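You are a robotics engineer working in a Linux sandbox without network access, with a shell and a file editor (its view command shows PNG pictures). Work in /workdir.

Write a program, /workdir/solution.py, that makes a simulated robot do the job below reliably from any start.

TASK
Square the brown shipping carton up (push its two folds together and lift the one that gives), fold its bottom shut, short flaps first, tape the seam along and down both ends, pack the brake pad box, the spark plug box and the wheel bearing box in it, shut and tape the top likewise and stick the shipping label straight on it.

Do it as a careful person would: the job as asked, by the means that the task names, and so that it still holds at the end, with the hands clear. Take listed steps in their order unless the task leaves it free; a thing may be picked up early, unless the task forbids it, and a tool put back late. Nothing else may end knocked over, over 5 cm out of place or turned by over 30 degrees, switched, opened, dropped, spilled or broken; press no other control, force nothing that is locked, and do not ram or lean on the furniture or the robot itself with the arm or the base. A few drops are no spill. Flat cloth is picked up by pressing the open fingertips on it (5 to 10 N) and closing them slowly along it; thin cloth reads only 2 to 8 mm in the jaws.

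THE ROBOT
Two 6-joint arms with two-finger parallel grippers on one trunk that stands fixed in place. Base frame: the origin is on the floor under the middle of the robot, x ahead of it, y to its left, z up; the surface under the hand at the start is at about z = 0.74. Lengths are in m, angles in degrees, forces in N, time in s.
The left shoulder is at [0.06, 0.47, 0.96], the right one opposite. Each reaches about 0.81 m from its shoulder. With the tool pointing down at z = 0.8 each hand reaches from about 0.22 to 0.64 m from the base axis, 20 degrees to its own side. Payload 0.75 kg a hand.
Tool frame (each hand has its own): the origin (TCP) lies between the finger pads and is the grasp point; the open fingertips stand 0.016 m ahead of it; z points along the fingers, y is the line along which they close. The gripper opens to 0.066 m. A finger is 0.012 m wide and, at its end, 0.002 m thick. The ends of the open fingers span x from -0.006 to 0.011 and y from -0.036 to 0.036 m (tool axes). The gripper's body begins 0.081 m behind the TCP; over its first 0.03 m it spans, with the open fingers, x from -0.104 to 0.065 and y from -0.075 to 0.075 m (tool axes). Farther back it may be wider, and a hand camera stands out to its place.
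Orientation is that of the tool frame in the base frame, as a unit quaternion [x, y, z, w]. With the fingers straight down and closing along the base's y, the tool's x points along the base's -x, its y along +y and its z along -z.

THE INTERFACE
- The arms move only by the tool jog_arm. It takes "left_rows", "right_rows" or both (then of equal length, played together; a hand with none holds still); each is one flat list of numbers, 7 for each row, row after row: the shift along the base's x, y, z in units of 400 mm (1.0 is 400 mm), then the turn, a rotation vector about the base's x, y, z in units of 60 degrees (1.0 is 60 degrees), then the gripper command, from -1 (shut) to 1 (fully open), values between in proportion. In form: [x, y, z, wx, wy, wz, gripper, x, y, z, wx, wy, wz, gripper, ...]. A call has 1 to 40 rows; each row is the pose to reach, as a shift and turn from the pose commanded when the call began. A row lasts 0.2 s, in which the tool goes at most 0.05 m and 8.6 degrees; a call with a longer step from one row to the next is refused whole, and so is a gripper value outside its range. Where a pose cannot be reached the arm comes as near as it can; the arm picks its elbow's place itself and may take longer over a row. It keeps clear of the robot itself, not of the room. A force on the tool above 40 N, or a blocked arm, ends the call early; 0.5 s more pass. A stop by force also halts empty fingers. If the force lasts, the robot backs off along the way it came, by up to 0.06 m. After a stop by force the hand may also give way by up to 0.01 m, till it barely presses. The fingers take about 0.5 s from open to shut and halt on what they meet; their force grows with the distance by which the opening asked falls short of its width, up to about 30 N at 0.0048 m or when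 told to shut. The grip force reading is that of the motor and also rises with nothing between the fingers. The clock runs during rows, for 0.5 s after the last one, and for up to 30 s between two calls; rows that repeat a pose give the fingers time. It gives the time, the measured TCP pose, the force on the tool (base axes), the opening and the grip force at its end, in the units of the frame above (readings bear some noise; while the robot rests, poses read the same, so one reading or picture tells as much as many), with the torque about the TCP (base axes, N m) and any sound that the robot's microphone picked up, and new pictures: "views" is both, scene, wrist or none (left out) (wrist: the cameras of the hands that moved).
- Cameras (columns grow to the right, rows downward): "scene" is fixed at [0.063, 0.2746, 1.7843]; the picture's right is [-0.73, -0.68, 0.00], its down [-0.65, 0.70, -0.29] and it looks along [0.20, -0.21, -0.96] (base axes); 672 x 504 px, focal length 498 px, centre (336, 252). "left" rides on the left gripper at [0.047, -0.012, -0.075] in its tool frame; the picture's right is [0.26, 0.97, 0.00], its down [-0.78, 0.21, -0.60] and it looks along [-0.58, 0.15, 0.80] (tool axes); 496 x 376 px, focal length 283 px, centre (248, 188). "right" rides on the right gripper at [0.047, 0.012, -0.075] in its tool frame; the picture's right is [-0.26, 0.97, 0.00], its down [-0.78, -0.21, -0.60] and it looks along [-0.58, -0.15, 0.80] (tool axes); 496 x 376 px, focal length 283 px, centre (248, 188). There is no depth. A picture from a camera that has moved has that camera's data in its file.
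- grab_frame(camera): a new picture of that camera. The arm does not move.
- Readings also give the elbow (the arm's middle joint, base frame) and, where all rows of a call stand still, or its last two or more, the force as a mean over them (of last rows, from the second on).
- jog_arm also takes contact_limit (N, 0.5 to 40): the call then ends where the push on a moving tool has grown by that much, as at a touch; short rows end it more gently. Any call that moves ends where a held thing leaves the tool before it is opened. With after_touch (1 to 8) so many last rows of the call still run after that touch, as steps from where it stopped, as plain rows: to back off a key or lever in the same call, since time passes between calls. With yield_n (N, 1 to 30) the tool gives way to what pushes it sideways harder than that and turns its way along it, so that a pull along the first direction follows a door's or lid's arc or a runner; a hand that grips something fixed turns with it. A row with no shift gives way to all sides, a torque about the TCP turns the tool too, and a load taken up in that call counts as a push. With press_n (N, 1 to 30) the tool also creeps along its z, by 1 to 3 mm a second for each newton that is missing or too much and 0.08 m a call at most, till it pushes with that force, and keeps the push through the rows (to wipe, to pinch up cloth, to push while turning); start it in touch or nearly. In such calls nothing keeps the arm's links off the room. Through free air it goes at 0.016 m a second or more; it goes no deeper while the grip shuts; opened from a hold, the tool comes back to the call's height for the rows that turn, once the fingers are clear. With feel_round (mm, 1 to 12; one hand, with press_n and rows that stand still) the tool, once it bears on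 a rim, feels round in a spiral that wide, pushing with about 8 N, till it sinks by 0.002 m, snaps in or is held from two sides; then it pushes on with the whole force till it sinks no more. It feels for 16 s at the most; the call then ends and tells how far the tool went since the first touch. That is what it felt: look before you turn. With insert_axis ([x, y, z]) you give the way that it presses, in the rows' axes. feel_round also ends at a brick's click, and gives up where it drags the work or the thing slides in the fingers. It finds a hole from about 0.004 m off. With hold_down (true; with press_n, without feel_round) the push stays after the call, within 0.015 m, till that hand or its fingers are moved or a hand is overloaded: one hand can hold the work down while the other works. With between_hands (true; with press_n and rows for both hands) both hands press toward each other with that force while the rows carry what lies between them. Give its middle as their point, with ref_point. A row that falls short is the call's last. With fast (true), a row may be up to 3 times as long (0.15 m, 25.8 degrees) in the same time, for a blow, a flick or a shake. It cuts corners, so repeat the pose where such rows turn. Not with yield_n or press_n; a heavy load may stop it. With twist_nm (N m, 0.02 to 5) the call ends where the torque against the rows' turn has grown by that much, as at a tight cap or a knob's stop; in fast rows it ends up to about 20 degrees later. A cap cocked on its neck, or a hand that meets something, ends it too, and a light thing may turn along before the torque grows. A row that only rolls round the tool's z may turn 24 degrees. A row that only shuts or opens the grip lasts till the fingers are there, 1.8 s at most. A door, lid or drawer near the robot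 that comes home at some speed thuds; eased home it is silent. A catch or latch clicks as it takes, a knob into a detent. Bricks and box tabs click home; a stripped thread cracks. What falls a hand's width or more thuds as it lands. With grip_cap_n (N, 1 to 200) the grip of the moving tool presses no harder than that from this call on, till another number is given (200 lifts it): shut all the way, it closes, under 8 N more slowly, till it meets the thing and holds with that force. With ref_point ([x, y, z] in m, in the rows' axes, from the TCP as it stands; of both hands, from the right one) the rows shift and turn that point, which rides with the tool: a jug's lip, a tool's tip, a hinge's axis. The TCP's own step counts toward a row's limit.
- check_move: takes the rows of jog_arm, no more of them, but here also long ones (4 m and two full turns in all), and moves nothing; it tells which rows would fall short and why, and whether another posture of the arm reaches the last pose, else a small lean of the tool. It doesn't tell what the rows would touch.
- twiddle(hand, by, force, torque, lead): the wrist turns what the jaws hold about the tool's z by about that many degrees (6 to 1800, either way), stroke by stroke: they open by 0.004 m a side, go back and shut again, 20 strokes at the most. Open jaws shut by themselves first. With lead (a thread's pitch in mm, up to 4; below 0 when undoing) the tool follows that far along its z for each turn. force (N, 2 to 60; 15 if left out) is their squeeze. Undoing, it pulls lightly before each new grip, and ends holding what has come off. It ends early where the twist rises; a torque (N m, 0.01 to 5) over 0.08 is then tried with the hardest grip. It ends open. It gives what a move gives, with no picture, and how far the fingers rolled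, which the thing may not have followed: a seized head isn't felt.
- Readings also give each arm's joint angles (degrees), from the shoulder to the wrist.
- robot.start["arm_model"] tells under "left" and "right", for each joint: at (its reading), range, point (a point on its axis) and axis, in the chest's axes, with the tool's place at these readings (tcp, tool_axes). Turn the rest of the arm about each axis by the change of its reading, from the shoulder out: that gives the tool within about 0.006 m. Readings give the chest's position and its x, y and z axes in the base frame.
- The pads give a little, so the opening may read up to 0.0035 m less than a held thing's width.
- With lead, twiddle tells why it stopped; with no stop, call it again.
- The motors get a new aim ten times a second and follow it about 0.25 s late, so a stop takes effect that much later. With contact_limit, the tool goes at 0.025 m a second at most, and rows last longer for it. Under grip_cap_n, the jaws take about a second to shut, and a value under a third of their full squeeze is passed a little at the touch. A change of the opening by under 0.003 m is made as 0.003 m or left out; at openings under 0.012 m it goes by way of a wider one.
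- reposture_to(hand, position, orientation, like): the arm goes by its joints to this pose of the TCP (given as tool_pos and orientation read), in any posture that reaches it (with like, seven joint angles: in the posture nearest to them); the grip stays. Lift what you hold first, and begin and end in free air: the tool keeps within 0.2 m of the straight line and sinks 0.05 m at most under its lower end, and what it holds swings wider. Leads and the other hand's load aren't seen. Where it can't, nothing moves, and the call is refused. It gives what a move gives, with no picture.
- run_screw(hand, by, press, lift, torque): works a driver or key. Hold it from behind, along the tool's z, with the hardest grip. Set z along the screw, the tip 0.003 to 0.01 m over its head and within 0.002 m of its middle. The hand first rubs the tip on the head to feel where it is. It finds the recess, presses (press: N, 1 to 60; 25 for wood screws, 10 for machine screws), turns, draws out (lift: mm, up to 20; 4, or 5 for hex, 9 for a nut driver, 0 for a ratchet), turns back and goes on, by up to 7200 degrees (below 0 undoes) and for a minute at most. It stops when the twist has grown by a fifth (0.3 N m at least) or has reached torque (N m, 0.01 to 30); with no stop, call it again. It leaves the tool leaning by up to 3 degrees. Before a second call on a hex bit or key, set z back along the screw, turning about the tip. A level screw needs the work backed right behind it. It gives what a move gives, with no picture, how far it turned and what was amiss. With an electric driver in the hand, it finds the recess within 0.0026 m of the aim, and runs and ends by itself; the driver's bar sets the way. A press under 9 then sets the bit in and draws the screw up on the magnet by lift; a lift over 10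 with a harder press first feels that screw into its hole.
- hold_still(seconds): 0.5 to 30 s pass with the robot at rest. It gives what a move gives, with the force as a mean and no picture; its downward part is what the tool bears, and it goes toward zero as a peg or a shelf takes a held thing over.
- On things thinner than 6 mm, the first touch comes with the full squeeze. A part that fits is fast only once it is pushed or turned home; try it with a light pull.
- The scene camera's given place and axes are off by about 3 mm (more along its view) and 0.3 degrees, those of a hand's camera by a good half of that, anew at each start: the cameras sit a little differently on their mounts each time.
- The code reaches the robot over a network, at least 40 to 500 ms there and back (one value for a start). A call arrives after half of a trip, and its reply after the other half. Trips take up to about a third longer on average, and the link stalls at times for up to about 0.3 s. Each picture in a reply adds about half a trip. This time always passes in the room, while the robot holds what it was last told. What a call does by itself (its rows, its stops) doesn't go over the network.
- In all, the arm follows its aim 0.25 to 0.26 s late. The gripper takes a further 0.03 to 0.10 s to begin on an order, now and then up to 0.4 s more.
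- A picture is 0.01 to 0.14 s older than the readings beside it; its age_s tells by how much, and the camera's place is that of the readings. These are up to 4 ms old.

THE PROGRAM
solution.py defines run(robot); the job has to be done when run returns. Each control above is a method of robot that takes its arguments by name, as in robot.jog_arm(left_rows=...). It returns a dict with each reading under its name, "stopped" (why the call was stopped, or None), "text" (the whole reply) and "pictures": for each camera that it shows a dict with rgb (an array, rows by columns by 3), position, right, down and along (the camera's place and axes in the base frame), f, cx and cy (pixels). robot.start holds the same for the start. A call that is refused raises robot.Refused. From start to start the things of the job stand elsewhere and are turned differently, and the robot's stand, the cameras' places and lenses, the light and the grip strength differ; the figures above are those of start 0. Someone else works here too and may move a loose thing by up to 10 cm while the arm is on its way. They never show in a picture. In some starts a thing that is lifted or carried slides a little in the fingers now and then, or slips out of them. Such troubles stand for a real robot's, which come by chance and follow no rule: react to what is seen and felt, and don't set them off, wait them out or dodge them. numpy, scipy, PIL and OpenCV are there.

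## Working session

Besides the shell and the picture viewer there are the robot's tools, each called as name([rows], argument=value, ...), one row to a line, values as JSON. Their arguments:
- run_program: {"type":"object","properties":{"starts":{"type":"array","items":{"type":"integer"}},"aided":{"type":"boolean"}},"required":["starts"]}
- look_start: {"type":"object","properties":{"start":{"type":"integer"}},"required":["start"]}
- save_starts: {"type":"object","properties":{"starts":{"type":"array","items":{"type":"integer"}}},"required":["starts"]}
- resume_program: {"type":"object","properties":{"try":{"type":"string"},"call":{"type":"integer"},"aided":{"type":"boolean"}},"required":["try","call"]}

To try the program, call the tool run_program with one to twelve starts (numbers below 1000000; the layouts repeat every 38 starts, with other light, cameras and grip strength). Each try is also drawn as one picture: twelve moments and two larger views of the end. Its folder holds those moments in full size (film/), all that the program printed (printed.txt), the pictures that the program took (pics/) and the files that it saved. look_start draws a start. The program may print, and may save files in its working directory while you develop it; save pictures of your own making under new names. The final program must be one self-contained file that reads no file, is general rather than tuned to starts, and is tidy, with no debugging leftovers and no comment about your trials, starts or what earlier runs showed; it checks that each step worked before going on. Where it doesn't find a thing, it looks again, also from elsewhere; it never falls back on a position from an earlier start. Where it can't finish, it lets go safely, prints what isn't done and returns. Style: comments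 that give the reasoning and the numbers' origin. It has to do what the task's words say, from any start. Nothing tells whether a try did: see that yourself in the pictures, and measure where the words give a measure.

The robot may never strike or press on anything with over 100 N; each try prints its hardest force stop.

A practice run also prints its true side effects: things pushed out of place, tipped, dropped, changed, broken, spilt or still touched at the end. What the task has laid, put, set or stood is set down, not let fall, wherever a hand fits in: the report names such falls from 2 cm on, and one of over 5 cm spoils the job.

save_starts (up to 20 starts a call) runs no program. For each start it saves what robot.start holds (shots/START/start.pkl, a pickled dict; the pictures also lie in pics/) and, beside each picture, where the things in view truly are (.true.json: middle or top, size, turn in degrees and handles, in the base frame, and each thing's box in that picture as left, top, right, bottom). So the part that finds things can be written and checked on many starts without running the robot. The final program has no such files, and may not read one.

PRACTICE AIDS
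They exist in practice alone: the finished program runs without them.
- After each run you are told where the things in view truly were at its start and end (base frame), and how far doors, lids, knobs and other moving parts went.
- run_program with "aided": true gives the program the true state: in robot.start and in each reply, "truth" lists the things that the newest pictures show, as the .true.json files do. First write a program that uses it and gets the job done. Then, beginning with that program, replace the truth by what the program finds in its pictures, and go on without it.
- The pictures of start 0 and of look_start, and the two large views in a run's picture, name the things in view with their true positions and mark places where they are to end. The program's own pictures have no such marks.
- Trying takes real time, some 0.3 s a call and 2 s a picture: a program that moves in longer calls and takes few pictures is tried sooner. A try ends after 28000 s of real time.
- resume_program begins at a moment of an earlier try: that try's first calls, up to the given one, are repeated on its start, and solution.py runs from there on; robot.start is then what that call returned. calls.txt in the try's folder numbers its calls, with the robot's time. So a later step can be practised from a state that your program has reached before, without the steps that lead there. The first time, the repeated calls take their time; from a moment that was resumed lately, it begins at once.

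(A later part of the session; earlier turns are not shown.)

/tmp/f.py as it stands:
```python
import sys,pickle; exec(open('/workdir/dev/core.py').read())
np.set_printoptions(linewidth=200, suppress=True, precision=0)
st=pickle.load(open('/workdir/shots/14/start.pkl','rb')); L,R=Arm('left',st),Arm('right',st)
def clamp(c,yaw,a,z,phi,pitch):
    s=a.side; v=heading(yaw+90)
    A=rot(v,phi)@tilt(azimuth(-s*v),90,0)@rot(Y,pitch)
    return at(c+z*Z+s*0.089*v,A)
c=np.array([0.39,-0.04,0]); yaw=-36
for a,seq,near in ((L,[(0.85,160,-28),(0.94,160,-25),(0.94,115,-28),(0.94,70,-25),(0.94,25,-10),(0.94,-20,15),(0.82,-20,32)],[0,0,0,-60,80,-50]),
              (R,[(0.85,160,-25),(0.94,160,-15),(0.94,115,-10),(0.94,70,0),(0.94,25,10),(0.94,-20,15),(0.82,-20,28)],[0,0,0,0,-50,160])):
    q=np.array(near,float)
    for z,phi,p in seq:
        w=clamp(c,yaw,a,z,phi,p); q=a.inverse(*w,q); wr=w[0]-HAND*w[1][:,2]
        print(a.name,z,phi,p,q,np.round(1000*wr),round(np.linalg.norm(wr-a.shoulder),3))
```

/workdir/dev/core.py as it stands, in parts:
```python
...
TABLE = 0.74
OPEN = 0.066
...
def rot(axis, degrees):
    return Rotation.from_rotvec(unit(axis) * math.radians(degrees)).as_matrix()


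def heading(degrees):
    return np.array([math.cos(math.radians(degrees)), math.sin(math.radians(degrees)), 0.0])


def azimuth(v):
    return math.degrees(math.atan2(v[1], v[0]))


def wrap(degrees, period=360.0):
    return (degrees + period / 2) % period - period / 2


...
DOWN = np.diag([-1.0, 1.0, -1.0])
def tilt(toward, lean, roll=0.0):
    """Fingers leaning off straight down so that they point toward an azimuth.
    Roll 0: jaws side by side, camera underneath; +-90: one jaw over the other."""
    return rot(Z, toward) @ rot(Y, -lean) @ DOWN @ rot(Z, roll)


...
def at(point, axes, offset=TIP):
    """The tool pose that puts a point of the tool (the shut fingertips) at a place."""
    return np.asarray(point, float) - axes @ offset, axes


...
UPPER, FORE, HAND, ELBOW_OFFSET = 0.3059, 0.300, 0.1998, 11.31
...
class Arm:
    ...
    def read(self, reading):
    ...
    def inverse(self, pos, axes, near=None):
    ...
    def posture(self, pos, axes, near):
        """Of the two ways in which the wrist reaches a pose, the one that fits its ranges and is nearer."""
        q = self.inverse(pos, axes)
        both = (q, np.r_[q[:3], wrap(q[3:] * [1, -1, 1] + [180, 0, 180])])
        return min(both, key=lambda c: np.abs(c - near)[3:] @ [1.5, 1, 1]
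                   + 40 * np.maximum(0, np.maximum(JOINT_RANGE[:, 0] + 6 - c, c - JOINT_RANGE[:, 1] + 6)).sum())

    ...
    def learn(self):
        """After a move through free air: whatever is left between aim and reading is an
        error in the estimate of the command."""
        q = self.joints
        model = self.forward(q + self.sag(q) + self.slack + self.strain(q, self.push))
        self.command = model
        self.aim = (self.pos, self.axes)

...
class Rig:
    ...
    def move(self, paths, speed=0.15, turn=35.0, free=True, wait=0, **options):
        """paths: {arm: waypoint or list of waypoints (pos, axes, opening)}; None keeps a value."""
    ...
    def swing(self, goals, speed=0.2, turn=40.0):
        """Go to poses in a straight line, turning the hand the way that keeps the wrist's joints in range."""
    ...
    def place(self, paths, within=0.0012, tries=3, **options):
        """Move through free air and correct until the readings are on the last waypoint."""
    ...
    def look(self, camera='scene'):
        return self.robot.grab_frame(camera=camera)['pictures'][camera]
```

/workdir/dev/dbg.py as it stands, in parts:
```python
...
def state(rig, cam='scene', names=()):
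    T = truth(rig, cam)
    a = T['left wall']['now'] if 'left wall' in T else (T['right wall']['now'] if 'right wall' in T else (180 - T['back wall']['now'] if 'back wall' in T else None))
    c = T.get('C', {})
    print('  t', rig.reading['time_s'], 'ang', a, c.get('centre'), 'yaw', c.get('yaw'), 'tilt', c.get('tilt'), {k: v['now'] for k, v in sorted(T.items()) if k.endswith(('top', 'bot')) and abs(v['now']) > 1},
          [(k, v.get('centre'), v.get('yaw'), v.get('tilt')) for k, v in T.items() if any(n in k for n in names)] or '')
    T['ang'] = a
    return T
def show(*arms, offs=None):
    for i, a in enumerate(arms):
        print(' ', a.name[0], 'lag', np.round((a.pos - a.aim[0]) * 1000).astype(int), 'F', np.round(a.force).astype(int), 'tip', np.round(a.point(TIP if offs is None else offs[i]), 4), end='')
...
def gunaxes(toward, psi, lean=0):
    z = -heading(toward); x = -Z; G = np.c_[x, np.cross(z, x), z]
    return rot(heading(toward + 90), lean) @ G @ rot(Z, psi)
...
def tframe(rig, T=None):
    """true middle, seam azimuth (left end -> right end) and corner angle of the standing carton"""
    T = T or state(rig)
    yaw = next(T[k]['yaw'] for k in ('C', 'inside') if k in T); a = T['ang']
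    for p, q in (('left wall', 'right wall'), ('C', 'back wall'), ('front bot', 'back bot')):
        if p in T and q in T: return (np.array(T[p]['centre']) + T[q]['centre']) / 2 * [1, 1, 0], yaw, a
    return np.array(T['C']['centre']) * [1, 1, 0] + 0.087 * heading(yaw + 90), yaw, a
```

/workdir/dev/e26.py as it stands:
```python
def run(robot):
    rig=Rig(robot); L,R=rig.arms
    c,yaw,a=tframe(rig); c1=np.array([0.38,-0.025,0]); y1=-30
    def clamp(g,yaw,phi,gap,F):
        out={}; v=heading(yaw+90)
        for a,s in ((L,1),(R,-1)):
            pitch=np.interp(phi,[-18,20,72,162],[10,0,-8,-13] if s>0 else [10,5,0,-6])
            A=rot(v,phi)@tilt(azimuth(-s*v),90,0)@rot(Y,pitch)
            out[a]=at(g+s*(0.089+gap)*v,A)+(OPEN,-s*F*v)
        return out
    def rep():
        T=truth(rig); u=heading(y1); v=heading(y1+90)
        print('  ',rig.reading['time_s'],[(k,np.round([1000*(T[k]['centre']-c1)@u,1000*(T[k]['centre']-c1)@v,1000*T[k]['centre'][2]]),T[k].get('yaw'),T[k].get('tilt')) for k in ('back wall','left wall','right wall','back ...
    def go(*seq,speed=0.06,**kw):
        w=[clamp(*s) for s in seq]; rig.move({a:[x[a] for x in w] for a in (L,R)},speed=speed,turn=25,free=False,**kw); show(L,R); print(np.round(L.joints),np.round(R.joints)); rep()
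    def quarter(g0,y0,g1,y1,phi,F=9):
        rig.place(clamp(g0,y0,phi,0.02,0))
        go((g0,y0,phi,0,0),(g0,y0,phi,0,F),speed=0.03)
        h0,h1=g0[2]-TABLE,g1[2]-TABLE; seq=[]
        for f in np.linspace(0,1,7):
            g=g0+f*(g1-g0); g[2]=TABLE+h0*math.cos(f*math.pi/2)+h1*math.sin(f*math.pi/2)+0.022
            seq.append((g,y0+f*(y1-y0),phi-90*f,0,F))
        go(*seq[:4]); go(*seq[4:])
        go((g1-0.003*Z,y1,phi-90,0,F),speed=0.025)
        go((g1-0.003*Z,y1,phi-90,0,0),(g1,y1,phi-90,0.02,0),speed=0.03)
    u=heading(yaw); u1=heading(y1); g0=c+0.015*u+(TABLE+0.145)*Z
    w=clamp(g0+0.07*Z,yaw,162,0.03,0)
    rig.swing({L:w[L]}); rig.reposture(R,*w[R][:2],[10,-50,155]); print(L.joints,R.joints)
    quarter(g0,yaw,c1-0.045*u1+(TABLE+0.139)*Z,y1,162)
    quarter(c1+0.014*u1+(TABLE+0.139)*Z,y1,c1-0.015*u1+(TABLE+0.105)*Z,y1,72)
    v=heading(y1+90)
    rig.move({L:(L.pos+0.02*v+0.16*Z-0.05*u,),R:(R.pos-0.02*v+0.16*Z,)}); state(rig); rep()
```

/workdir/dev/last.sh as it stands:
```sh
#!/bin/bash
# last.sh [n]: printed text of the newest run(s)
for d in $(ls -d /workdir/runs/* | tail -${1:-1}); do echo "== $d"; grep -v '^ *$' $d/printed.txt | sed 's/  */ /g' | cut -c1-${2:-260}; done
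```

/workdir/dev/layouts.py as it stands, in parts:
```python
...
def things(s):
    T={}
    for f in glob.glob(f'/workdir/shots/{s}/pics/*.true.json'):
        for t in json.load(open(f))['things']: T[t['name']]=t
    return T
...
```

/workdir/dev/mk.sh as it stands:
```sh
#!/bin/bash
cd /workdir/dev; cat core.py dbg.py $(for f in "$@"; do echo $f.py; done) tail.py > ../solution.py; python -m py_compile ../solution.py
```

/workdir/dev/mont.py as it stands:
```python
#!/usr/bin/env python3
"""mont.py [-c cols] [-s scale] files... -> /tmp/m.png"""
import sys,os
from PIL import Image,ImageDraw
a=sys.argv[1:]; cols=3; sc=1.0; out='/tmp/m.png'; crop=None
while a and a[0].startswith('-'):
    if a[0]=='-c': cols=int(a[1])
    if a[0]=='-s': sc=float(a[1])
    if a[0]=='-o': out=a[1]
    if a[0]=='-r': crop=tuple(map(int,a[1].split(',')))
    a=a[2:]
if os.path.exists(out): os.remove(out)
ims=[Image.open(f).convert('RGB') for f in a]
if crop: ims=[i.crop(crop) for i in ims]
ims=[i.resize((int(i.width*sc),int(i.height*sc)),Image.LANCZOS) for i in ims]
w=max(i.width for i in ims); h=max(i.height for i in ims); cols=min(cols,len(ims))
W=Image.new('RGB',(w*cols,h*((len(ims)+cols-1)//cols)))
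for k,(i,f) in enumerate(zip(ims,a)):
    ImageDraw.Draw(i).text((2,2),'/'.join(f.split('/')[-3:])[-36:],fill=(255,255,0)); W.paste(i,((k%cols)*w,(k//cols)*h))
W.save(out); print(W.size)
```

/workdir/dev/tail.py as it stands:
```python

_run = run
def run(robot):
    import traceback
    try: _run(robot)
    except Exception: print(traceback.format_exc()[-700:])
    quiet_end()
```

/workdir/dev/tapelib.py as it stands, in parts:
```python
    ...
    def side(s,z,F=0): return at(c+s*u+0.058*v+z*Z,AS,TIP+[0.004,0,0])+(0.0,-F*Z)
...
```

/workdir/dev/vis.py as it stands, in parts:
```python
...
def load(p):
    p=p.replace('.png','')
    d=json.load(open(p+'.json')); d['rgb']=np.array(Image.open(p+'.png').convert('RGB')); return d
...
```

```bash
cd /workdir; dev/last.sh 1 330;  python dev/mont.py -c 4 -s 0.7 -r 150,0,600,400 $(ls -d runs/* | tail -1)/film/*.png
```

```text
== /workdir/runs/055_start14
 t 391.4 ang 87.7 [0.341, -0.106, 0.876] yaw -37.0 tilt 90 {'back bot': 90.3, 'front bot': 90.2, 'front top': 2.2, 'left bot': 90.1, 'right bot': 90.0} 
[-24.5648 60.3234 39.3106 -76.0318 96.0169 -59.8347] [ 48.2808 6.1448 149.1683 -3.1648 -60.3967 162.9194]
 l lag [ 0 2 -8] F [ 7 8 -2] tip [0.4619 0.0261 0.877 ] r lag [ 2 -1 -2] F [ -8 -12 3] tip [ 0.357 -0.1194 0.883 ][-27. 67. 43. -77. 91. -52.] [ 49. 27. 142. -2. -73. 162.]
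 409.6 [('back wall', array([ 33., 88., 876.]), None, None), ('left wall', array([-99., 13., 877.]), None, None), ('right wall', array([143., -8., 877.]), None, None), ('back bot', array([ 29., 46., 927.]), None, None), ('front bot', array([ 15., -41., 927.]), None, None)]
 l lag [-1 0 -6] F [13 5 -3] tip [0.4233 0.049 0.9565] r lag [ 1 0 -2] F [-3 -6 -5] tip [ 0.3265 -0.0994 0.9611][-27. 44. 79. -87. 85. 5.] [ 55. 12. 144. 1. -65. 117.]
 413.4 [('back wall', array([ 1., 88., 946.]), None, None), ('left wall', array([-97., 5., 863.]), None, None), ('right wall', array([ 76., -2., 1035.]), None, None), ('back bot', array([-38., 51., 984.]), None, None), ('front bot', array([-52., -36., 985.]), None, None)]
 l lag [-1 -2 3] F [6 9 5] tip [0.3846 0.0726 0.9038] r lag [-1 -1 -7] F [ -7 -12 0] tip [ 0.2957 -0.0807 0.8939][-26. 47. 93. -95. 90. 68.] [ 58. 29. 143. -2. -81. 72.]
 416.9 [('back wall', array([-30., 88., 892.]), None, None), ('left wall', array([-43., 4., 766.]), None, None), ('right wall', array([ -39., 0., 1010.]), None, None), ('back bot', array([-85., 51., 892.]), None, None), ('front bot', array([-96., -35., 884.]), None, None)]
 l lag [ 2 -1 7] F [ 1 12 7] tip [0.388 0.074 0.8829] r lag [-1 1 -2] F [ -8 -13 6] tip [ 0.2951 -0.0786 0.8741][-26. 50. 91. -95. 91. 70.] [ 58. 34. 141. -2. -86. 72.]
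 418.9 [('back wall', array([-28., 90., 871.]), None, None), ('left wall', array([-41., 5., 745.]), None, None), ('right wall', array([-41., 4., 989.]), None, None), ('back bot', array([-84., 55., 871.]), None, None), ('front bot', array([-98., -31., 864.]), None, None)]
 l lag [ 0 -1 -1] F [-3 0 -1] tip [0.3953 0.0908 0.8776] r lag [ 0 0 -3] F [ 0 3 -6] tip [ 0.2868 -0.0968 0.8761][-23. 50. 91. -92. 91. 70.] [ 58. 34. 145. -2. -89. 72.]
 421.2 [('back wall', array([-31., 91., 863.]), None, None), ('left wall', array([-43., -0., 742.]), None, None), ('right wall', array([-41., 10., 985.]), None, None), ('back bot', array([-87., 54., 865.]), None, None), ('front bot', array([-97., -32., 862.]), None, None)]
 l lag [ 1 -1 6] F [11 5 -2] tip [0.4373 0.0444 0.8847] r lag [2 0 1] F [ -6 -10 2] tip [ 0.3494 -0.1091 0.8799][-26. 57. 74. -95. 89. 59.] [ 44. 33. 140. -15. -83. 74.]
 427.3 [('back wall', array([-34., 96., 869.]), None, None), ('right wall', array([-40., 11., 989.]), None, None), ('back bot', array([-88., 58., 871.]), None, None), ('front bot', array([-96., -29., 865.]), None, None)]
 l lag [-3 -2 5] F [ 7 9 -2] tip [0.4213 0.0506 0.9397] r lag [10 -7 -4] F [ 0 -9 -8] tip [ 0.345 -0.1095 0.9301][-26. 52. 71. -89. 94. 96.] [ 44. 17. 143. -17. -66. 33.]
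 431.0 [('back wall', array([-20., 92., 892.]), None, None), ('left wall', array([ 61., 5., 798.]), None, None), ('right wall', array([-108., 8., 973.]), None, None), ('back bot', array([-59., 54., 855.]), None, None), ('front bot', array([-61., -33., 846.]), None, None)]
 l lag [-4 1 -2] F [ 5 12 -3] tip [0.4069 0.0608 0.8648] r lag [ 16 -11 2] F [ -2 -16 5] tip [ 0.3389 -0.1065 0.8695][-26. 52. 79. -81. 85. 149.] [ 52. 27. 142. -2. -70. -18.]
 434.4 [('back wall', array([ 9., 91., 815.]), None, None), ('right wall', array([-113., 8., 815.]), None, None), ('back bot', array([ 6., 48., 763.]), None, None), ('front bot', array([ 9., -39., 761.]), None, None)]
 l lag [-2 4 2] F [-4 19 3] tip [0.4098 0.0633 0.8433] r lag [17 -9 9] F [ -4 -16 10] tip [ 0.3405 -0.1037 0.8518][-26. 54. 78. -81. 84. 151.] [ 52. 33. 140. -2. -75. -18.]
 436.6 [('back wall', array([ 11., 92., 794.]), None, None), ('right wall', array([-112., 12., 793.]), None, None), ('back bot', array([ 9., 49., 743.]), None, None), ('front bot', array([ 10., -38., 742.]), None, None)]
 l lag [2 0 4] F [-2 0 -3] tip [0.4234 0.0765 0.8495] r lag [-1 0 0] F [ 0 2 -5] tip [ 0.3119 -0.1115 0.8449][-24. 54. 78. -81. 86. 151.] [ 53. 33. 145. -3. -78. -18.]
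 438.9 [('back wall', array([ 13., 93., 792.]), None, None), ('right wall', array([-112., 16., 792.]), None, None), ('back bot', array([ 10., 51., 742.]), None, None), ('front bot', array([ 10., -37., 742.]), None, None)]
 t 441.0 ang 87.8 [0.346, -0.098, 0.792] yaw 146.0 tilt 90 {'back bot': 90.2, 'front bot': 90.2, 'front top': 1.4, 'right bot': 90.0} 
 441.0 [('back wall', array([ 13., 93., 792.]), None, None), ('left wall', array([131., -2., 792.]), None, None), ('right wall', array([-112., 16., 792.]), None, None), ('back bot', array([ 10., 51., 742.]), None, None), ('front bot', array([ 10., -37., 742.]), None, None)]
(1260, 840)
```

View /tmp/m.png

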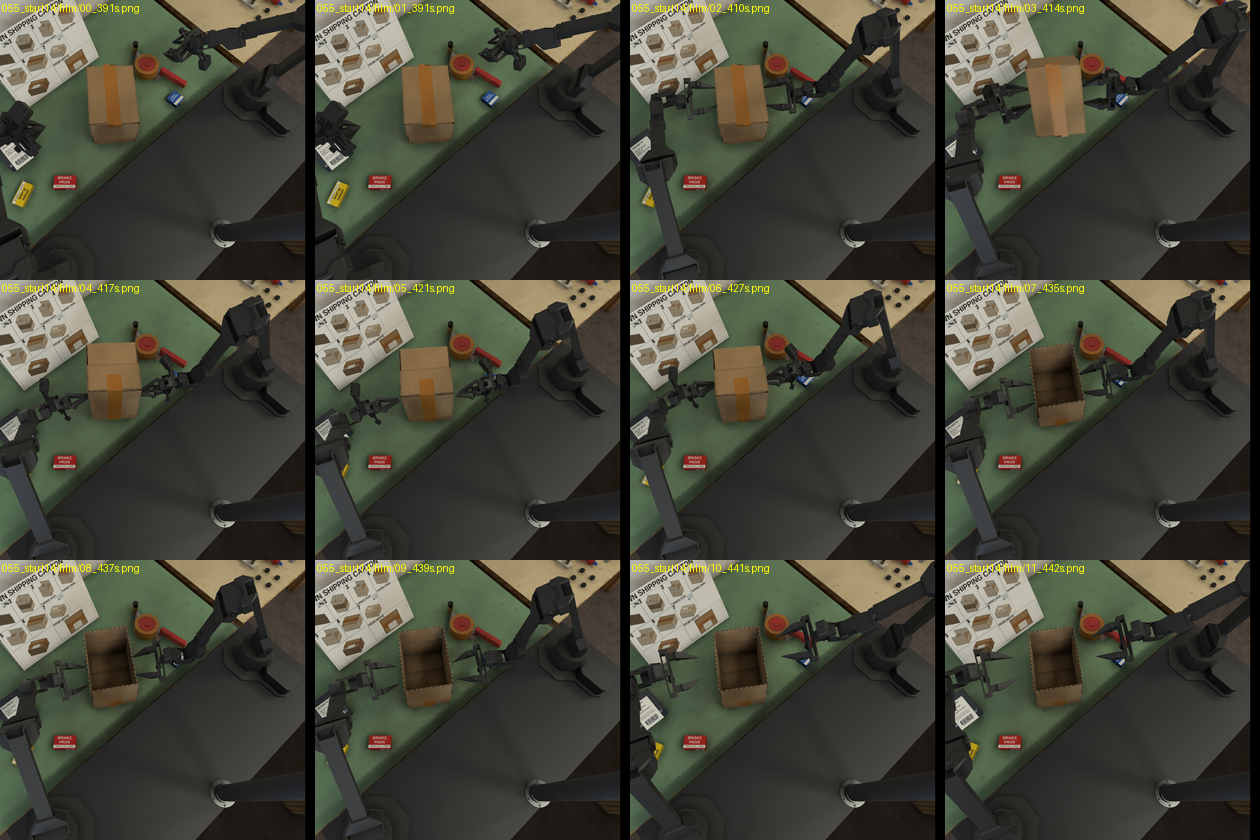

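```bash
cd /workdir
tail -3 runs/055_start14/calls.txt | cut -c1-200; python dev/mont.py -c 2 -s 3 -r 150,40,330,260 runs/055_start14/film/02*.png runs/055_start14/film/08*.png; cp /tmp/m.png /tmp/a.png; python dev/mont.py -c 2 -s 3 -r 360,60,560,260 runs/055_start14/film/02*.png runs/055_start14/film/08*.png; python dev/mont.py -o /tmp/b.png -c 1 /tmp/a.png /tmp/m.png
```

```text
270 441.0 s jog_arm
271 441.2 s grab_frame
272 441.4 s grab_frame
(1080, 660)
(1200, 600)
(1200, 1320)
```

View /tmp/b.png

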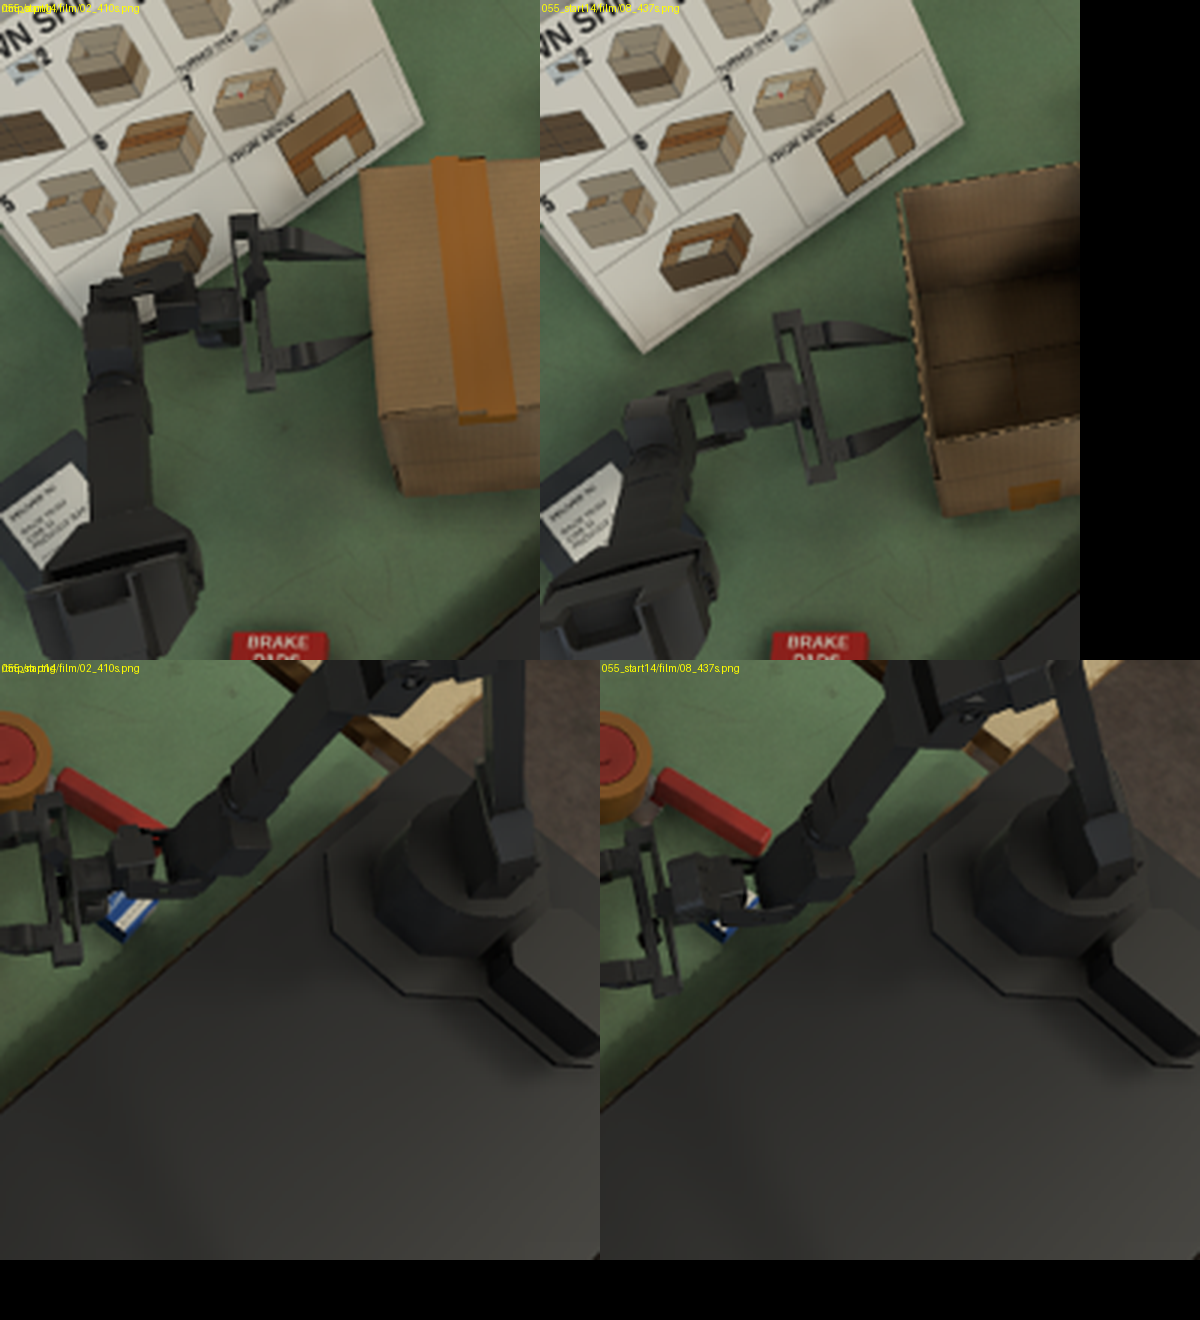

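```bash
cd /workdir; python dev/mont.py -c 2 -s 3 -r 130,80,330,260 runs/055_start14/film/05*.png runs/055_start14/film/06*.png; cp /tmp/m.png /tmp/a.png; python dev/mont.py -c 2 -s 3 -r 350,60,550,240 runs/055_start14/film/05*.png runs/055_start14/film/06*.png; python dev/mont.py -o /tmp/b.png -c 1 /tmp/a.png /tmp/m.png
```

```text
(1200, 540)
(1200, 540)
(1200, 1080)
```

View /tmp/b.png

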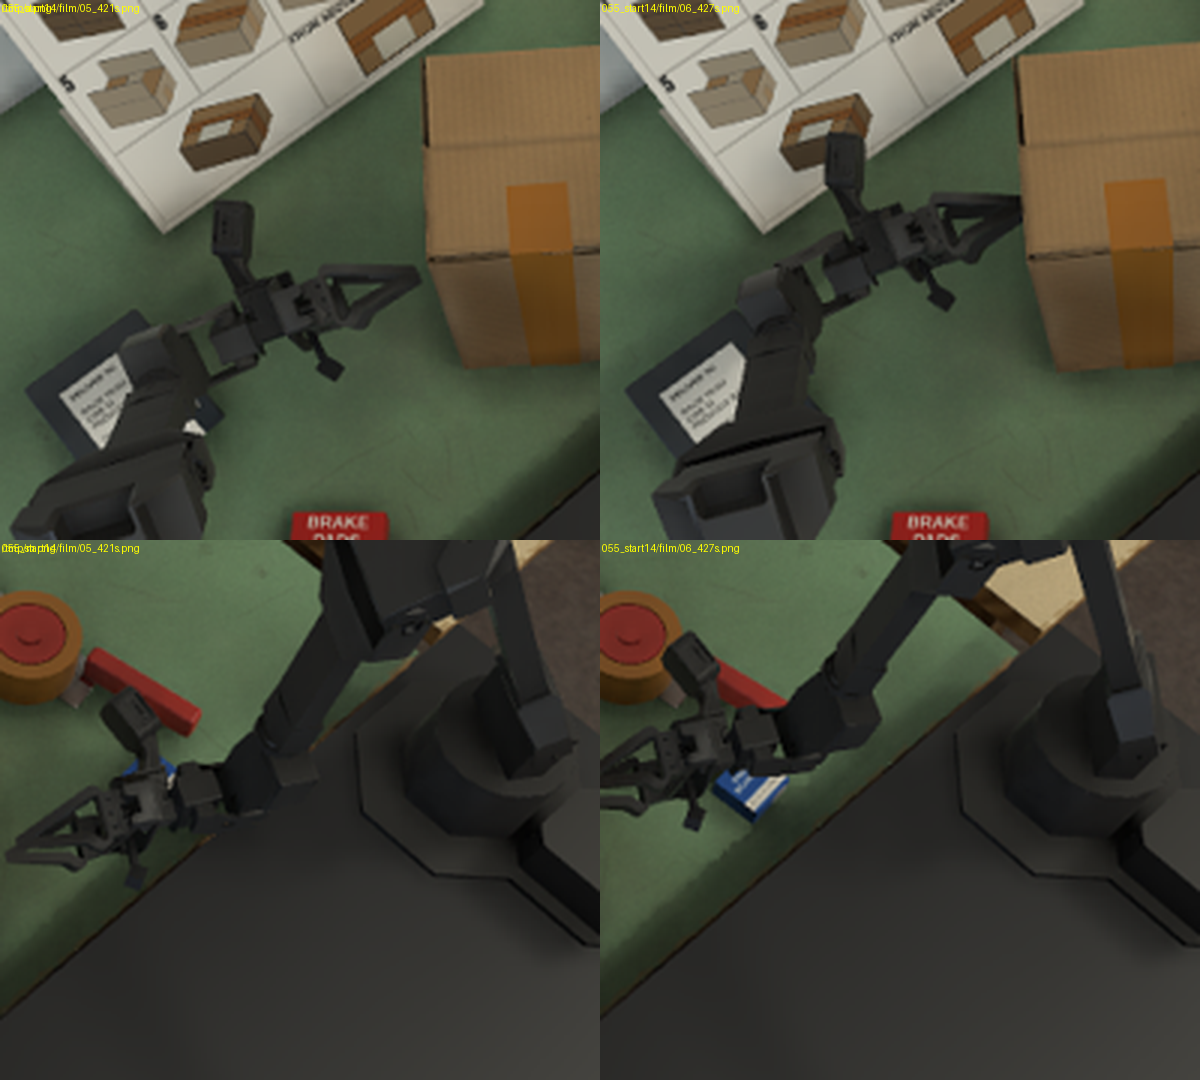

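```bash
cd /workdir
cat > dev/reach.py <<'E'
import sys,pickle; exec(open('/workdir/dev/core.py').read()); exec(open('/workdir/dev/dbg.py').read())
st=pickle.load(open('/workdir/shots/14/start.pkl','rb')); L,R=Arm('left',st),Arm('right',st)
ROLLER=np.array([0.1415,-0.0485,0]); GRIP=np.array([-0.042,-0.017,-0.002]); SEAT=tilt(0,41,180)
def margin(a,w):
    wr=w[0]-HAND*w[1][:,2]; q=a.posture(w[0],w[1],np.zeros(6)); q0=a.inverse(*w[:2])
    return min(1000*(0.598-np.linalg.norm(wr-a.shoulder)),(69-q[1])*3,(125-q0[4])*3,(158-q[2])*3)
def steps(c,yaw):
    u,v=heading(yaw),heading(yaw+90); S={}
    for nm,H in (('b',0.9275),('t',0.843)):
        for a,s in ((L,1),(R,-1)):
            A=tilt(azimuth(-s*v)+(40 if s>0 else 0),45,0)
            S['long'+nm+a.name[0]]=[(a,at(c+s*v*y+(H+z)*Z,A)) for y,z in ((0.11,0.072),(0.11,0.11),(0.025,0.0))]
        S['hold'+nm]=[(L,at(c-0.03*u+(H+z)*Z,tilt(yaw,38))) for z in (0,0.08)]+[(L,at(c-0.03*u+0.058*v+(H+z)*Z,tilt(yaw-50,45))) for z in (0,0.05)]
        S['tape'+nm]=[]
        for s,z,psi in ((0.16,-0.05,0),(0.135,-0.05,0),(0.135,0.02,0),(0.04,0.01,15),(-0.115,0.01,45),(-0.136,-0.07,56),(-0.17,0.03,30)):
            G=gunaxes(yaw+90,psi); S['tape'+nm].append((R,(c+s*u+(H+z)*Z+G@(GRIP-ROLLER),G@SEAT)))
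    for a,s in ((L,1),(R,-1)):
        S['flip'+a.name[0]]=[(a,at(c+d*u+z*Z+s*0.11*v,rot(v,phi)@tilt(azimuth(-s*v),90,0)@rot(Y,p))) for d,z,phi,p in ((0.015,0.885,162,-8),(-0.045,0.875,72,-5),(0.014,0.875,72,-5),(-0.015,0.84,-18,10))]
        o=-s*u; side=rot(u,0 if s>0 else 18)
        S['short'+a.name[0]]=[(a,at(c+d*o+z*Z,side@tilt(azimuth(-o),l,90))) for d,z,l in ((0.17,0.92,-12),(0.124,0.80,18))]
    def pk(s,t,ls,lu,z): return (c+s*u+t*v+z*Z,rot(u,ls)@tilt(yaw,lu))
    S['red']=[(L,pk(0,-0.04,-22,12,z)) for z in (0.765,0.98)]
    S['yelin']=[(L,pk(0.03,-0.04,-22,12,0.98))]
    S['yel']=[(L,pk(0.03,0.035,18,12,0.765))]
    S['blue']=[(R,pk(-0.06,0.04,22,-12,z)) for z in (0.765,0.98)]
    return S
if __name__=='__main__':
  for yaw in (-20,-30,-40,-50):
    for cx in (0.32,0.35,0.38):
        for cy in (-0.04,0,0.04):
            S=steps(np.array([cx,cy,0]),yaw); m={k:round(min(margin(*w) for w in ws)) for k,ws in S.items()}
            print(yaw,cx,cy,sorted(((v,k) for k,v in m.items()))[:4])
E
python dev/reach.py | tr -d "'(" | sed 's/), / /g'
```

```text
-20 0.32 -0.04 [12, flipr 16, yel 20, yelin 41, red)]
-20 0.32 0 [32, flipr 44, yel 51, tapeb 53, yelin)]
-20 0.32 0.04 [24, blue 29, shortr 30, tapeb 53, flipr)]
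-20 0.35 -0.04 [1, yel 6, yelin 22, flipr 28, red)]
-20 0.35 0 [30, tapeb 32, shortr 35, yel 38, yelin)]
-20 0.35 0.04 [6, shortr 10, tapeb 11, blue 49, tapet)]
-20 0.38 -0.04 [-31, yel -9, yelin 13, red 26, tapeb)]
-20 0.38 0 [8, shortr 9, tapeb 22, yelin 23, yel)]
-20 0.38 0.04 [-19, shortr -11, tapeb -3, blue 27, tapet)]
-30 0.32 -0.04 [7, flipr 17, yelin 21, yel 41, red)]
-30 0.32 0 [25, tapeb 27, flipr 47, yel 48, tapet)]
-30 0.32 0.04 [-10, tapeb 9, tapet 21, blue 49, flipr)]
-30 0.35 -0.04 [3, yelin 7, yel 18, flipr 27, red)]
-30 0.35 0 [28, tapeb 34, yelin 37, flipr 38, yel)]
-30 0.35 0.04 [-7, tapeb 9, blue 16, tapet 39, shortr)]
-30 0.38 -0.04 [-20, yel -13, yelin 12, red 23, flipl)]
-30 0.38 0 [18, yelin 27, blue 27, yel 30, tapeb)]
-30 0.38 0.04 [-5, blue -5, tapeb 18, shortr 21, tapet)]
-40 0.32 -0.04 [11, tapeb 12, flipr 13, yelin 22, flipl)]
-40 0.32 0 [-25, tapet -24, tapeb 31, flipl 34, flipr)]
-40 0.32 0.04 [-62, tapeb -54, tapet 17, blue 38, flipl)]
-40 0.35 -0.04 [-2, yelin 5, flipl 13, tapeb 13, yel)]
-40 0.35 0 [-25, tapet -22, tapeb 16, flipl 30, yelin)]
-40 0.35 0.04 [-57, tapeb -49, tapet 5, blue 25, flipl)]
-40 0.38 -0.04 [-20, flipl -17, yelin -7, yel 10, red)]
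-40 0.38 0 [-21, tapeb -10, tapet -3, flipl 13, yelin)]
-40 0.38 0.04 [-57, tapeb -45, tapet -9, blue 8, flipl)]
-50 0.32 -0.04 [-42, tapeb -35, tapet -22, flipl 8, yelin)]
-50 0.32 0 [-81, tapeb -74, tapet -2, flipl 40, yelin)]
-50 0.32 0.04 [-120, tapeb -114, tapet 10, flipl 12, blue)]
-50 0.35 -0.04 [-54, flipl -38, tapeb -31, tapet -7, yelin)]
-50 0.35 0 [-78, tapeb -70, tapet -36, flipl 25, yelin)]
-50 0.35 0.04 [-117, tapeb -110, tapet -12, flipl 0, blue)]
-50 0.38 -0.04 [-53, flipl -36, tapeb -28, tapet -22, yelin)]
-50 0.38 0 [-75, tapeb -68, tapet -54, flipl 8, yelin)]
-50 0.38 0.04 [-115, tapeb -108, tapet -54, flipl -13, blue)]
```

```bash
cd /workdir; cat dev/layouts.py; python - <<'E'
import json
d=json.load(open('shots/14/pics/000_scene.true.json'))
for t in d['things']:
    print({k:v for k,v in t.items() if k not in ('box',)})
print([k for k in d])
E
```

```text
import json,glob,numpy as np,cv2
def things(s):
    T={}
    for f in glob.glob(f'/workdir/shots/{s}/pics/*.true.json'):
        for t in json.load(open(f))['things']: T[t['name']]=t
    return T
def rectpts(c,size,yaw,off=(0,0)):
    a=np.radians(yaw); u=np.array([np.cos(a),np.sin(a)]); v=np.array([-u[1],u[0]])
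    return np.array([np.array(c[:2])+u*(off[0]+i*size[0]/2)+v*(off[1]+j*size[1]/2) for i,j in((1,1),(1,-1),(-1,-1),(-1,1))])
if __name__=='__main__':
    S=230; W,H=int(1.2*S),int(0.68*S); im=np.full((H*7,W*6,3),255,np.uint8)
    for s in range(38):
        T=things(s); ox,oy=(s%6)*W,(s//6)*H
        def px(P): return np.int32(np.c_[ox+(0.6-P[:,1])*S,oy+(0.76-P[:,0])*S])
        cv2.rectangle(im,(ox,oy),(ox+W,oy+H),(0,0,0)); cv2.putText(im,str(s),(ox+3,oy+14),0,0.5,(0,0,0))
        cv2.polylines(im,[px(np.array([[0.16,-.6],[0.16,.6]]))],0,(128,128,128)); cv2.polylines(im,[px(np.array([[0.16,0],[0.7,0]]))],0,(200,200,200))
        for n,t in T.items():
            if n=='brown shipping carton': cv2.polylines(im,[px(rectpts(t['centre'],(0.41,0.274),t['yaw'],(0.085,0)))],1,(30,100,160),2)
            elif 'carton' not in n and 'centre' in t:
                col={'brak':(0,0,255),'spar':(0,190,220),'whee':(255,0,0),'ship':(150,150,150),'labe':(80,0,0),'red ':(200,0,200)}.get(n[:4],(0,0,0))
                cv2.polylines(im,[px(rectpts(t['centre'],t['size'],t['yaw']))],1,col,2)
    cv2.imwrite('/tmp/m.png',im)
{'name': 'brown shipping carton', 'centre': [0.408, 0.105, 0.742], 'size': [0.24, 0.101, 0.004], 'yaw': -90.0, 'tilt': 0, 'foot_top_z': [0.74, 0.743]}
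{'name': 'brake pad box', 'centre': [0.298, 0.289, 0.755], 'size': [0.082, 0.052, 0.03], 'yaw': -132.0, 'tilt': 0, 'foot_top_z': [0.74, 0.77]}
{'name': 'brown shipping carton inside', 'top': [0.363, 0.105, 0.828], 'size': [0.228, 0.158], 'yaw': -90.0}
{'name': 'spark plug box', 'centre': [0.37, 0.435, 0.752], 'size': [0.088, 0.044, 0.024], 'yaw': 118.0, 'tilt': 0, 'foot_top_z': [0.74, 0.764]}
{'name': 'wheel bearing box', 'centre': [0.273, -0.29, 0.752], 'size': [0.054, 0.054, 0.024], 'yaw': -84.0, 'tilt': 0, 'foot_top_z': [0.74, 0.764]}
{'name': 'shipping label', 'centre': [0.493, 0.355, 0.815], 'size': [0.076, 0.114, 0.0], 'yaw': -90.0, 'tilt': 0, 'foot_top_z': [0.814, 0.816]}
{'name': 'brown shipping carton back bottom flap', 'centre': [0.314, -0.065, 0.752], 'handles': [[0.279, -0.104, 0.752]], 'moves': 'turns', 'axis': [0.0, -1.0, 0.0], 'pivot': [0.357, -0.065, 0.752], 'now': 0.0, 'shut_open': [90.0, 0.0]}
{'name': 'label feeder', 'centre': [0.519, 0.355, 0.777], 'size': [0.12, 0.118, 0.075], 'yaw': -90.0, 'tilt': 0, 'foot_top_z': [0.74, 0.815]}
{'name': 'brown shipping carton back wall', 'centre': [0.408, -0.065, 0.752], 'moves': 'turns', 'axis': [-1.0, 0.0, 0.0], 'pivot': [0.408, -0.185, 0.75], 'now': 178.0, 'shut_open': [90.0, 0.0]}
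{'name': 'brown shipping carton front bottom flap', 'centre': [0.314, 0.105, 0.742], 'handles': [[0.279, 0.144, 0.742]], 'moves': 'turns', 'axis': [0.0, 1.0, 0.0], 'pivot': [0.357, 0.105, 0.742], 'now': 0.0, 'shut_open': [90.0, 0.0]}
{'name': 'brown shipping carton left bottom flap', 'centre': [0.318, 0.14, 0.749], 'handles': [[0.283, 0.113, 0.75]], 'moves': 'turns', 'axis': [0.0, -1.0, 0.03], 'pivot': [0.361, 0.14, 0.749], 'now': 0.0, 'shut_open': [90.0, 0.0]}
{'name': 'brown shipping carton left wall', 'centre': [0.408, 0.14, 0.749], 'moves': 'turns', 'axis': [-1.0, 0.0, 0.0], 'pivot': [0.408, 0.055, 0.75], 'now': 2.0, 'shut_open': [90.0, 0.0]}
{'name': 'brown shipping carton back top flap', 'centre': [0.502, -0.065, 0.752], 'handles': [[0.537, -0.065, 0.752]], 'moves': 'turns', 'axis': [0.0, 1.0, 0.0], 'pivot': [0.459, -0.065, 0.752], 'now': 0.0, 'shut_open': [90.0, 0.0]}
{'name': 'brown shipping carton front top flap', 'centre': [0.502, 0.105, 0.742], 'handles': [[0.537, 0.105, 0.742]], 'moves': 'turns', 'axis': [0.0, -1.0, 0.0], 'pivot': [0.459, 0.105, 0.742], 'now': 0.0, 'shut_open': [90.0, 0.0]}
{'name': 'brown shipping carton left top flap', 'centre': [0.498, 0.14, 0.749], 'handles': [[0.533, 0.14, 0.749]], 'moves': 'turns', 'axis': [0.0, 1.0, -0.03], 'pivot': [0.455, 0.14, 0.749], 'now': 0.0, 'shut_open': [90.0, 0.0]}
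{'name': 'red tape gun', 'centre': [0.432, -0.331, 0.769], 'size': [0.307, 0.125, 0.058], 'yaw': 10.0, 'tilt': 0, 'foot_top_z': [0.74, 0.798], 'handles': [[0.343, -0.364, 0.769]]}
['time_s', 'things']
```

```bash
cd /workdir; sed -i "s|^        for n,t in T.items():|        cv2.polylines(im,[px(rectpts([0.345,0],(0.248,0.178),-25))],1,(0,160,0),1)\n        for n,t in T.items():|" dev/layouts.py; python dev/layouts.py; cd dev; python - <<'E'
from layouts import *
print({(n[:6],tuple(t['size'])) for s in range(38) for n,t in things(s).items() if 'size' in t})
for s in range(38):
    T=things(s); t=T['brown shipping carton']; a=np.radians(t['yaw']); m=np.array(t['centre'][:2])+0.085*np.array([np.cos(a),np.sin(a)])
    print(s,np.round(m,2),int(t['yaw']),end=' | ')
E
```

```text
{('shippi', (0.076, 0.114, 0.0)), ('brake ', (0.082, 0.052, 0.03)), ('red ta', (0.307, 0.125, 0.058)), ('spark ', (0.088, 0.044, 0.024)), ('wheel ', (0.054, 0.054, 0.024)), ('leafle', (0.42, 0.193, 0.265)), ('brown ', (0.228, 0.158)), ('label ', (0.12, 0.118, 0.075)), ('brown ', (0.24, 0.101, 0.004))}Traceback (most recent call last):
  File "<stdin>", line 4, in <module>
KeyError: 'brown shipping carton'
```

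View /tmp/m.png

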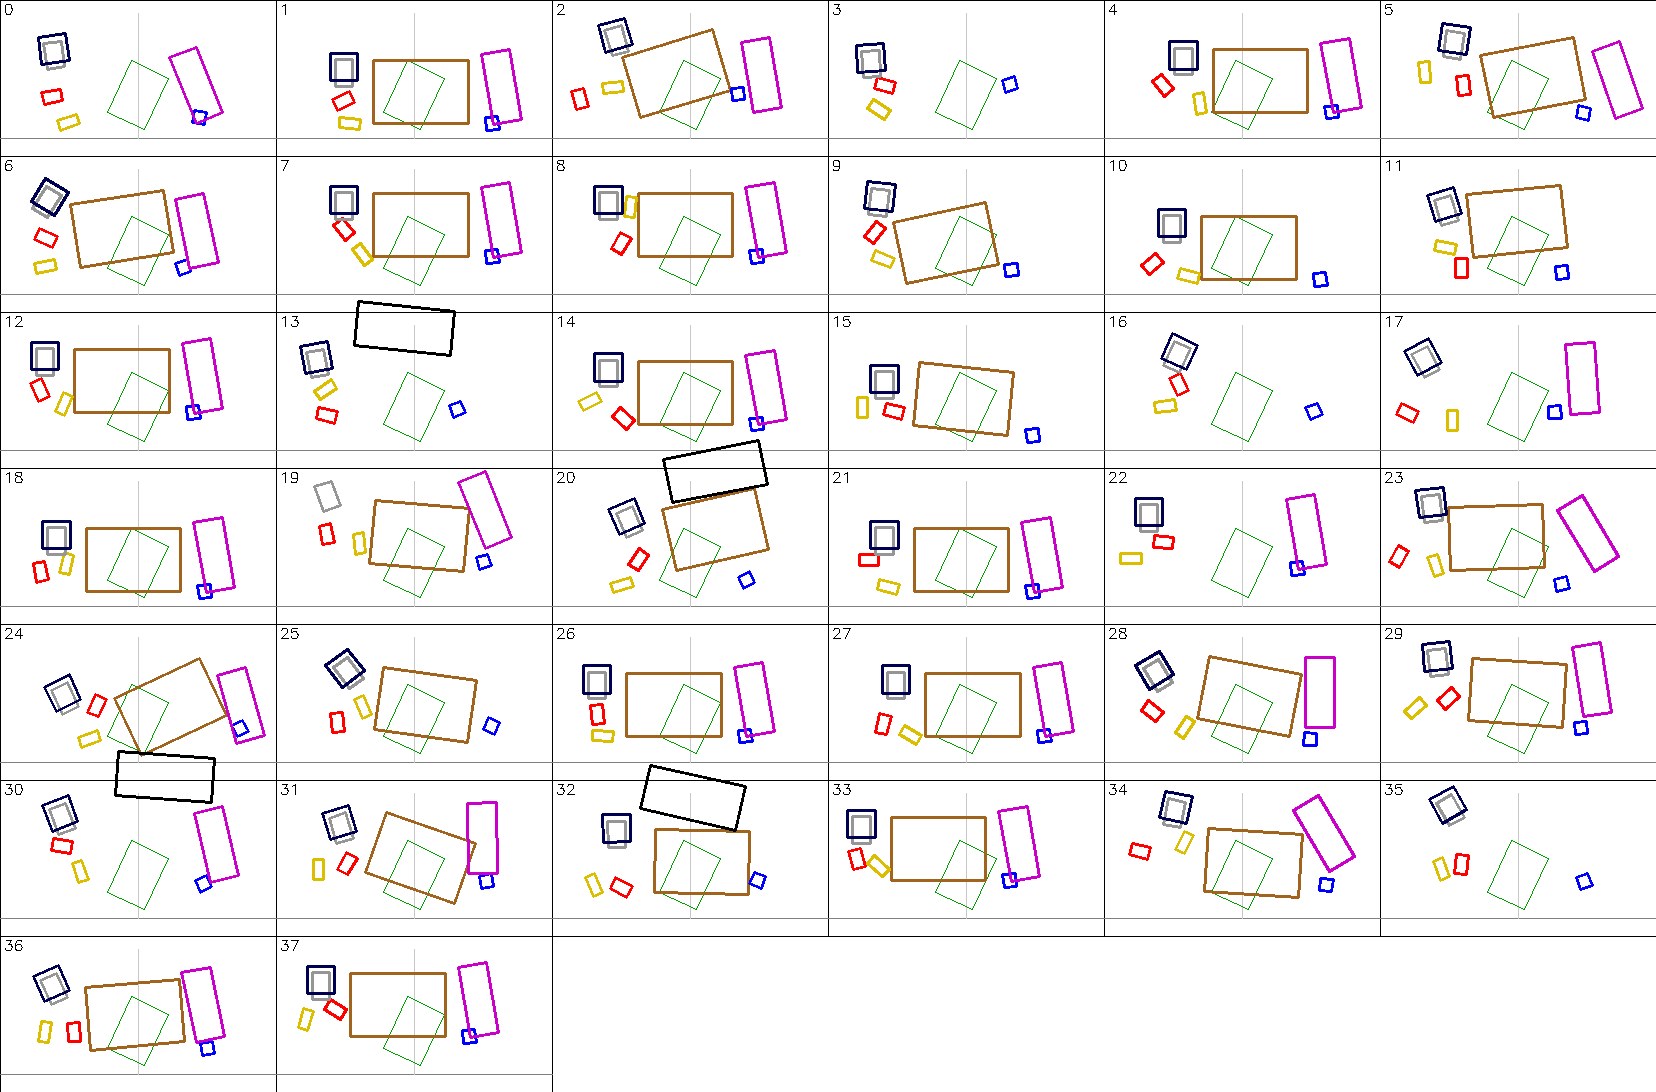

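```bash
cd /workdir
python - <<'E'
s=open('/workdir/dev/e26.py').read()
s=s.replace("c1=np.array([0.38,-0.025,0]); y1=-30","c1=np.array([0.34,0.0,0]); y1=-25").replace("free=False,**kw); show(L,R); print(np.round(L.joints),np.round(R.joints)); rep()","free=False,**kw)")
s=s.replace("g1-0.003*Z","g1-0.008*Z")
s=s[:s.index("    rig.move({L:(L.pos+0.02*v")]
s+='''    rig.move({L:(L.pos+0.02*v+0.16*Z,),R:(R.pos-0.02*v+0.16*Z,)})
    rig.swing({L:(np.array([0.33,0.33,1.0]),DOWN),R:(np.array([0.3,-0.33,1.0]),DOWN)}); print(L.joints,R.joints)
    for arm,name,ctr,byaw,size,s,side in ((L,'spark',(0.37,0.435),118,(0.088,0.044,0.024),-0.048,1),(L,'brake',(0.298,0.289),-132,(0.082,0.052,0.03),0,-1),(R,'wheel',(0.273,-0.29),-84,(0.054,0.054,0.024),0.048,1)):
        c,yaw,a=tframe(rig); yaw=wrap(yaw+25,180)-25; u,v=heading(yaw),heading(yaw+90); print(c,yaw)
        p=np.array([*ctr,TABLE+0.024]); out=azimuth(p-arm.shoulder); A=tilt(out+wrap(byaw-out,90 if name=='wheel' else 180),0)
        rig.swing({arm:(p+0.1*Z,A,OPEN)}); rig.look(arm.name); rig.place({arm:(p+0.04*Z,A)}); rig.look(arm.name); rig.place({arm:(p,A)},speed=0.05); f0=arm.force
        rig.move({arm:(None,None,0)},wait=7,free=False,grip_cap_n=12); print(name,arm.width,arm.squeeze)
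        rig.move({arm:(p+0.215*Z,A)},free=False); show(arm); arm.learn(); print(f0)
        B=rot(u,side*20)@tilt(yaw if arm is L else yaw+180,0); low=0.748+0.024*0.94+size[1]/2*0.34
        P=lambda t,z:(c+s*u+side*t*v+z*Z,B)
        rig.swing({arm:P(0.022,0.985)}); show(arm); print(np.round(arm.joints)); rig.look(arm.name); state(rig,names=[name])
        for t,z in ((0.022,0.9),(0.036,0.86),(0.038,0.82),(0.038,low-0.005)):
            rig.move({arm:P(t,z)},speed=0.05,free=False); show(arm); print()
        state(rig,arm.name,names=[name])
        rig.move({arm:(None,None,OPEN)},wait=3,free=False,grip_cap_n=200)
        rig.move({arm:[P(0.03,low+0.025),P(0.033,0.86),P(0.022,0.9),P(0.022,0.985)]},speed=0.08)
        rig.swing({arm:(np.array([0.3,0.33*arm.side,1.0]),DOWN)})
        state(rig,names=['spark','brake','wheel'])
'''
open('/workdir/dev/e27.py','w').write(s)
E
dev/mk.sh e27
```

```text
(no output)
```

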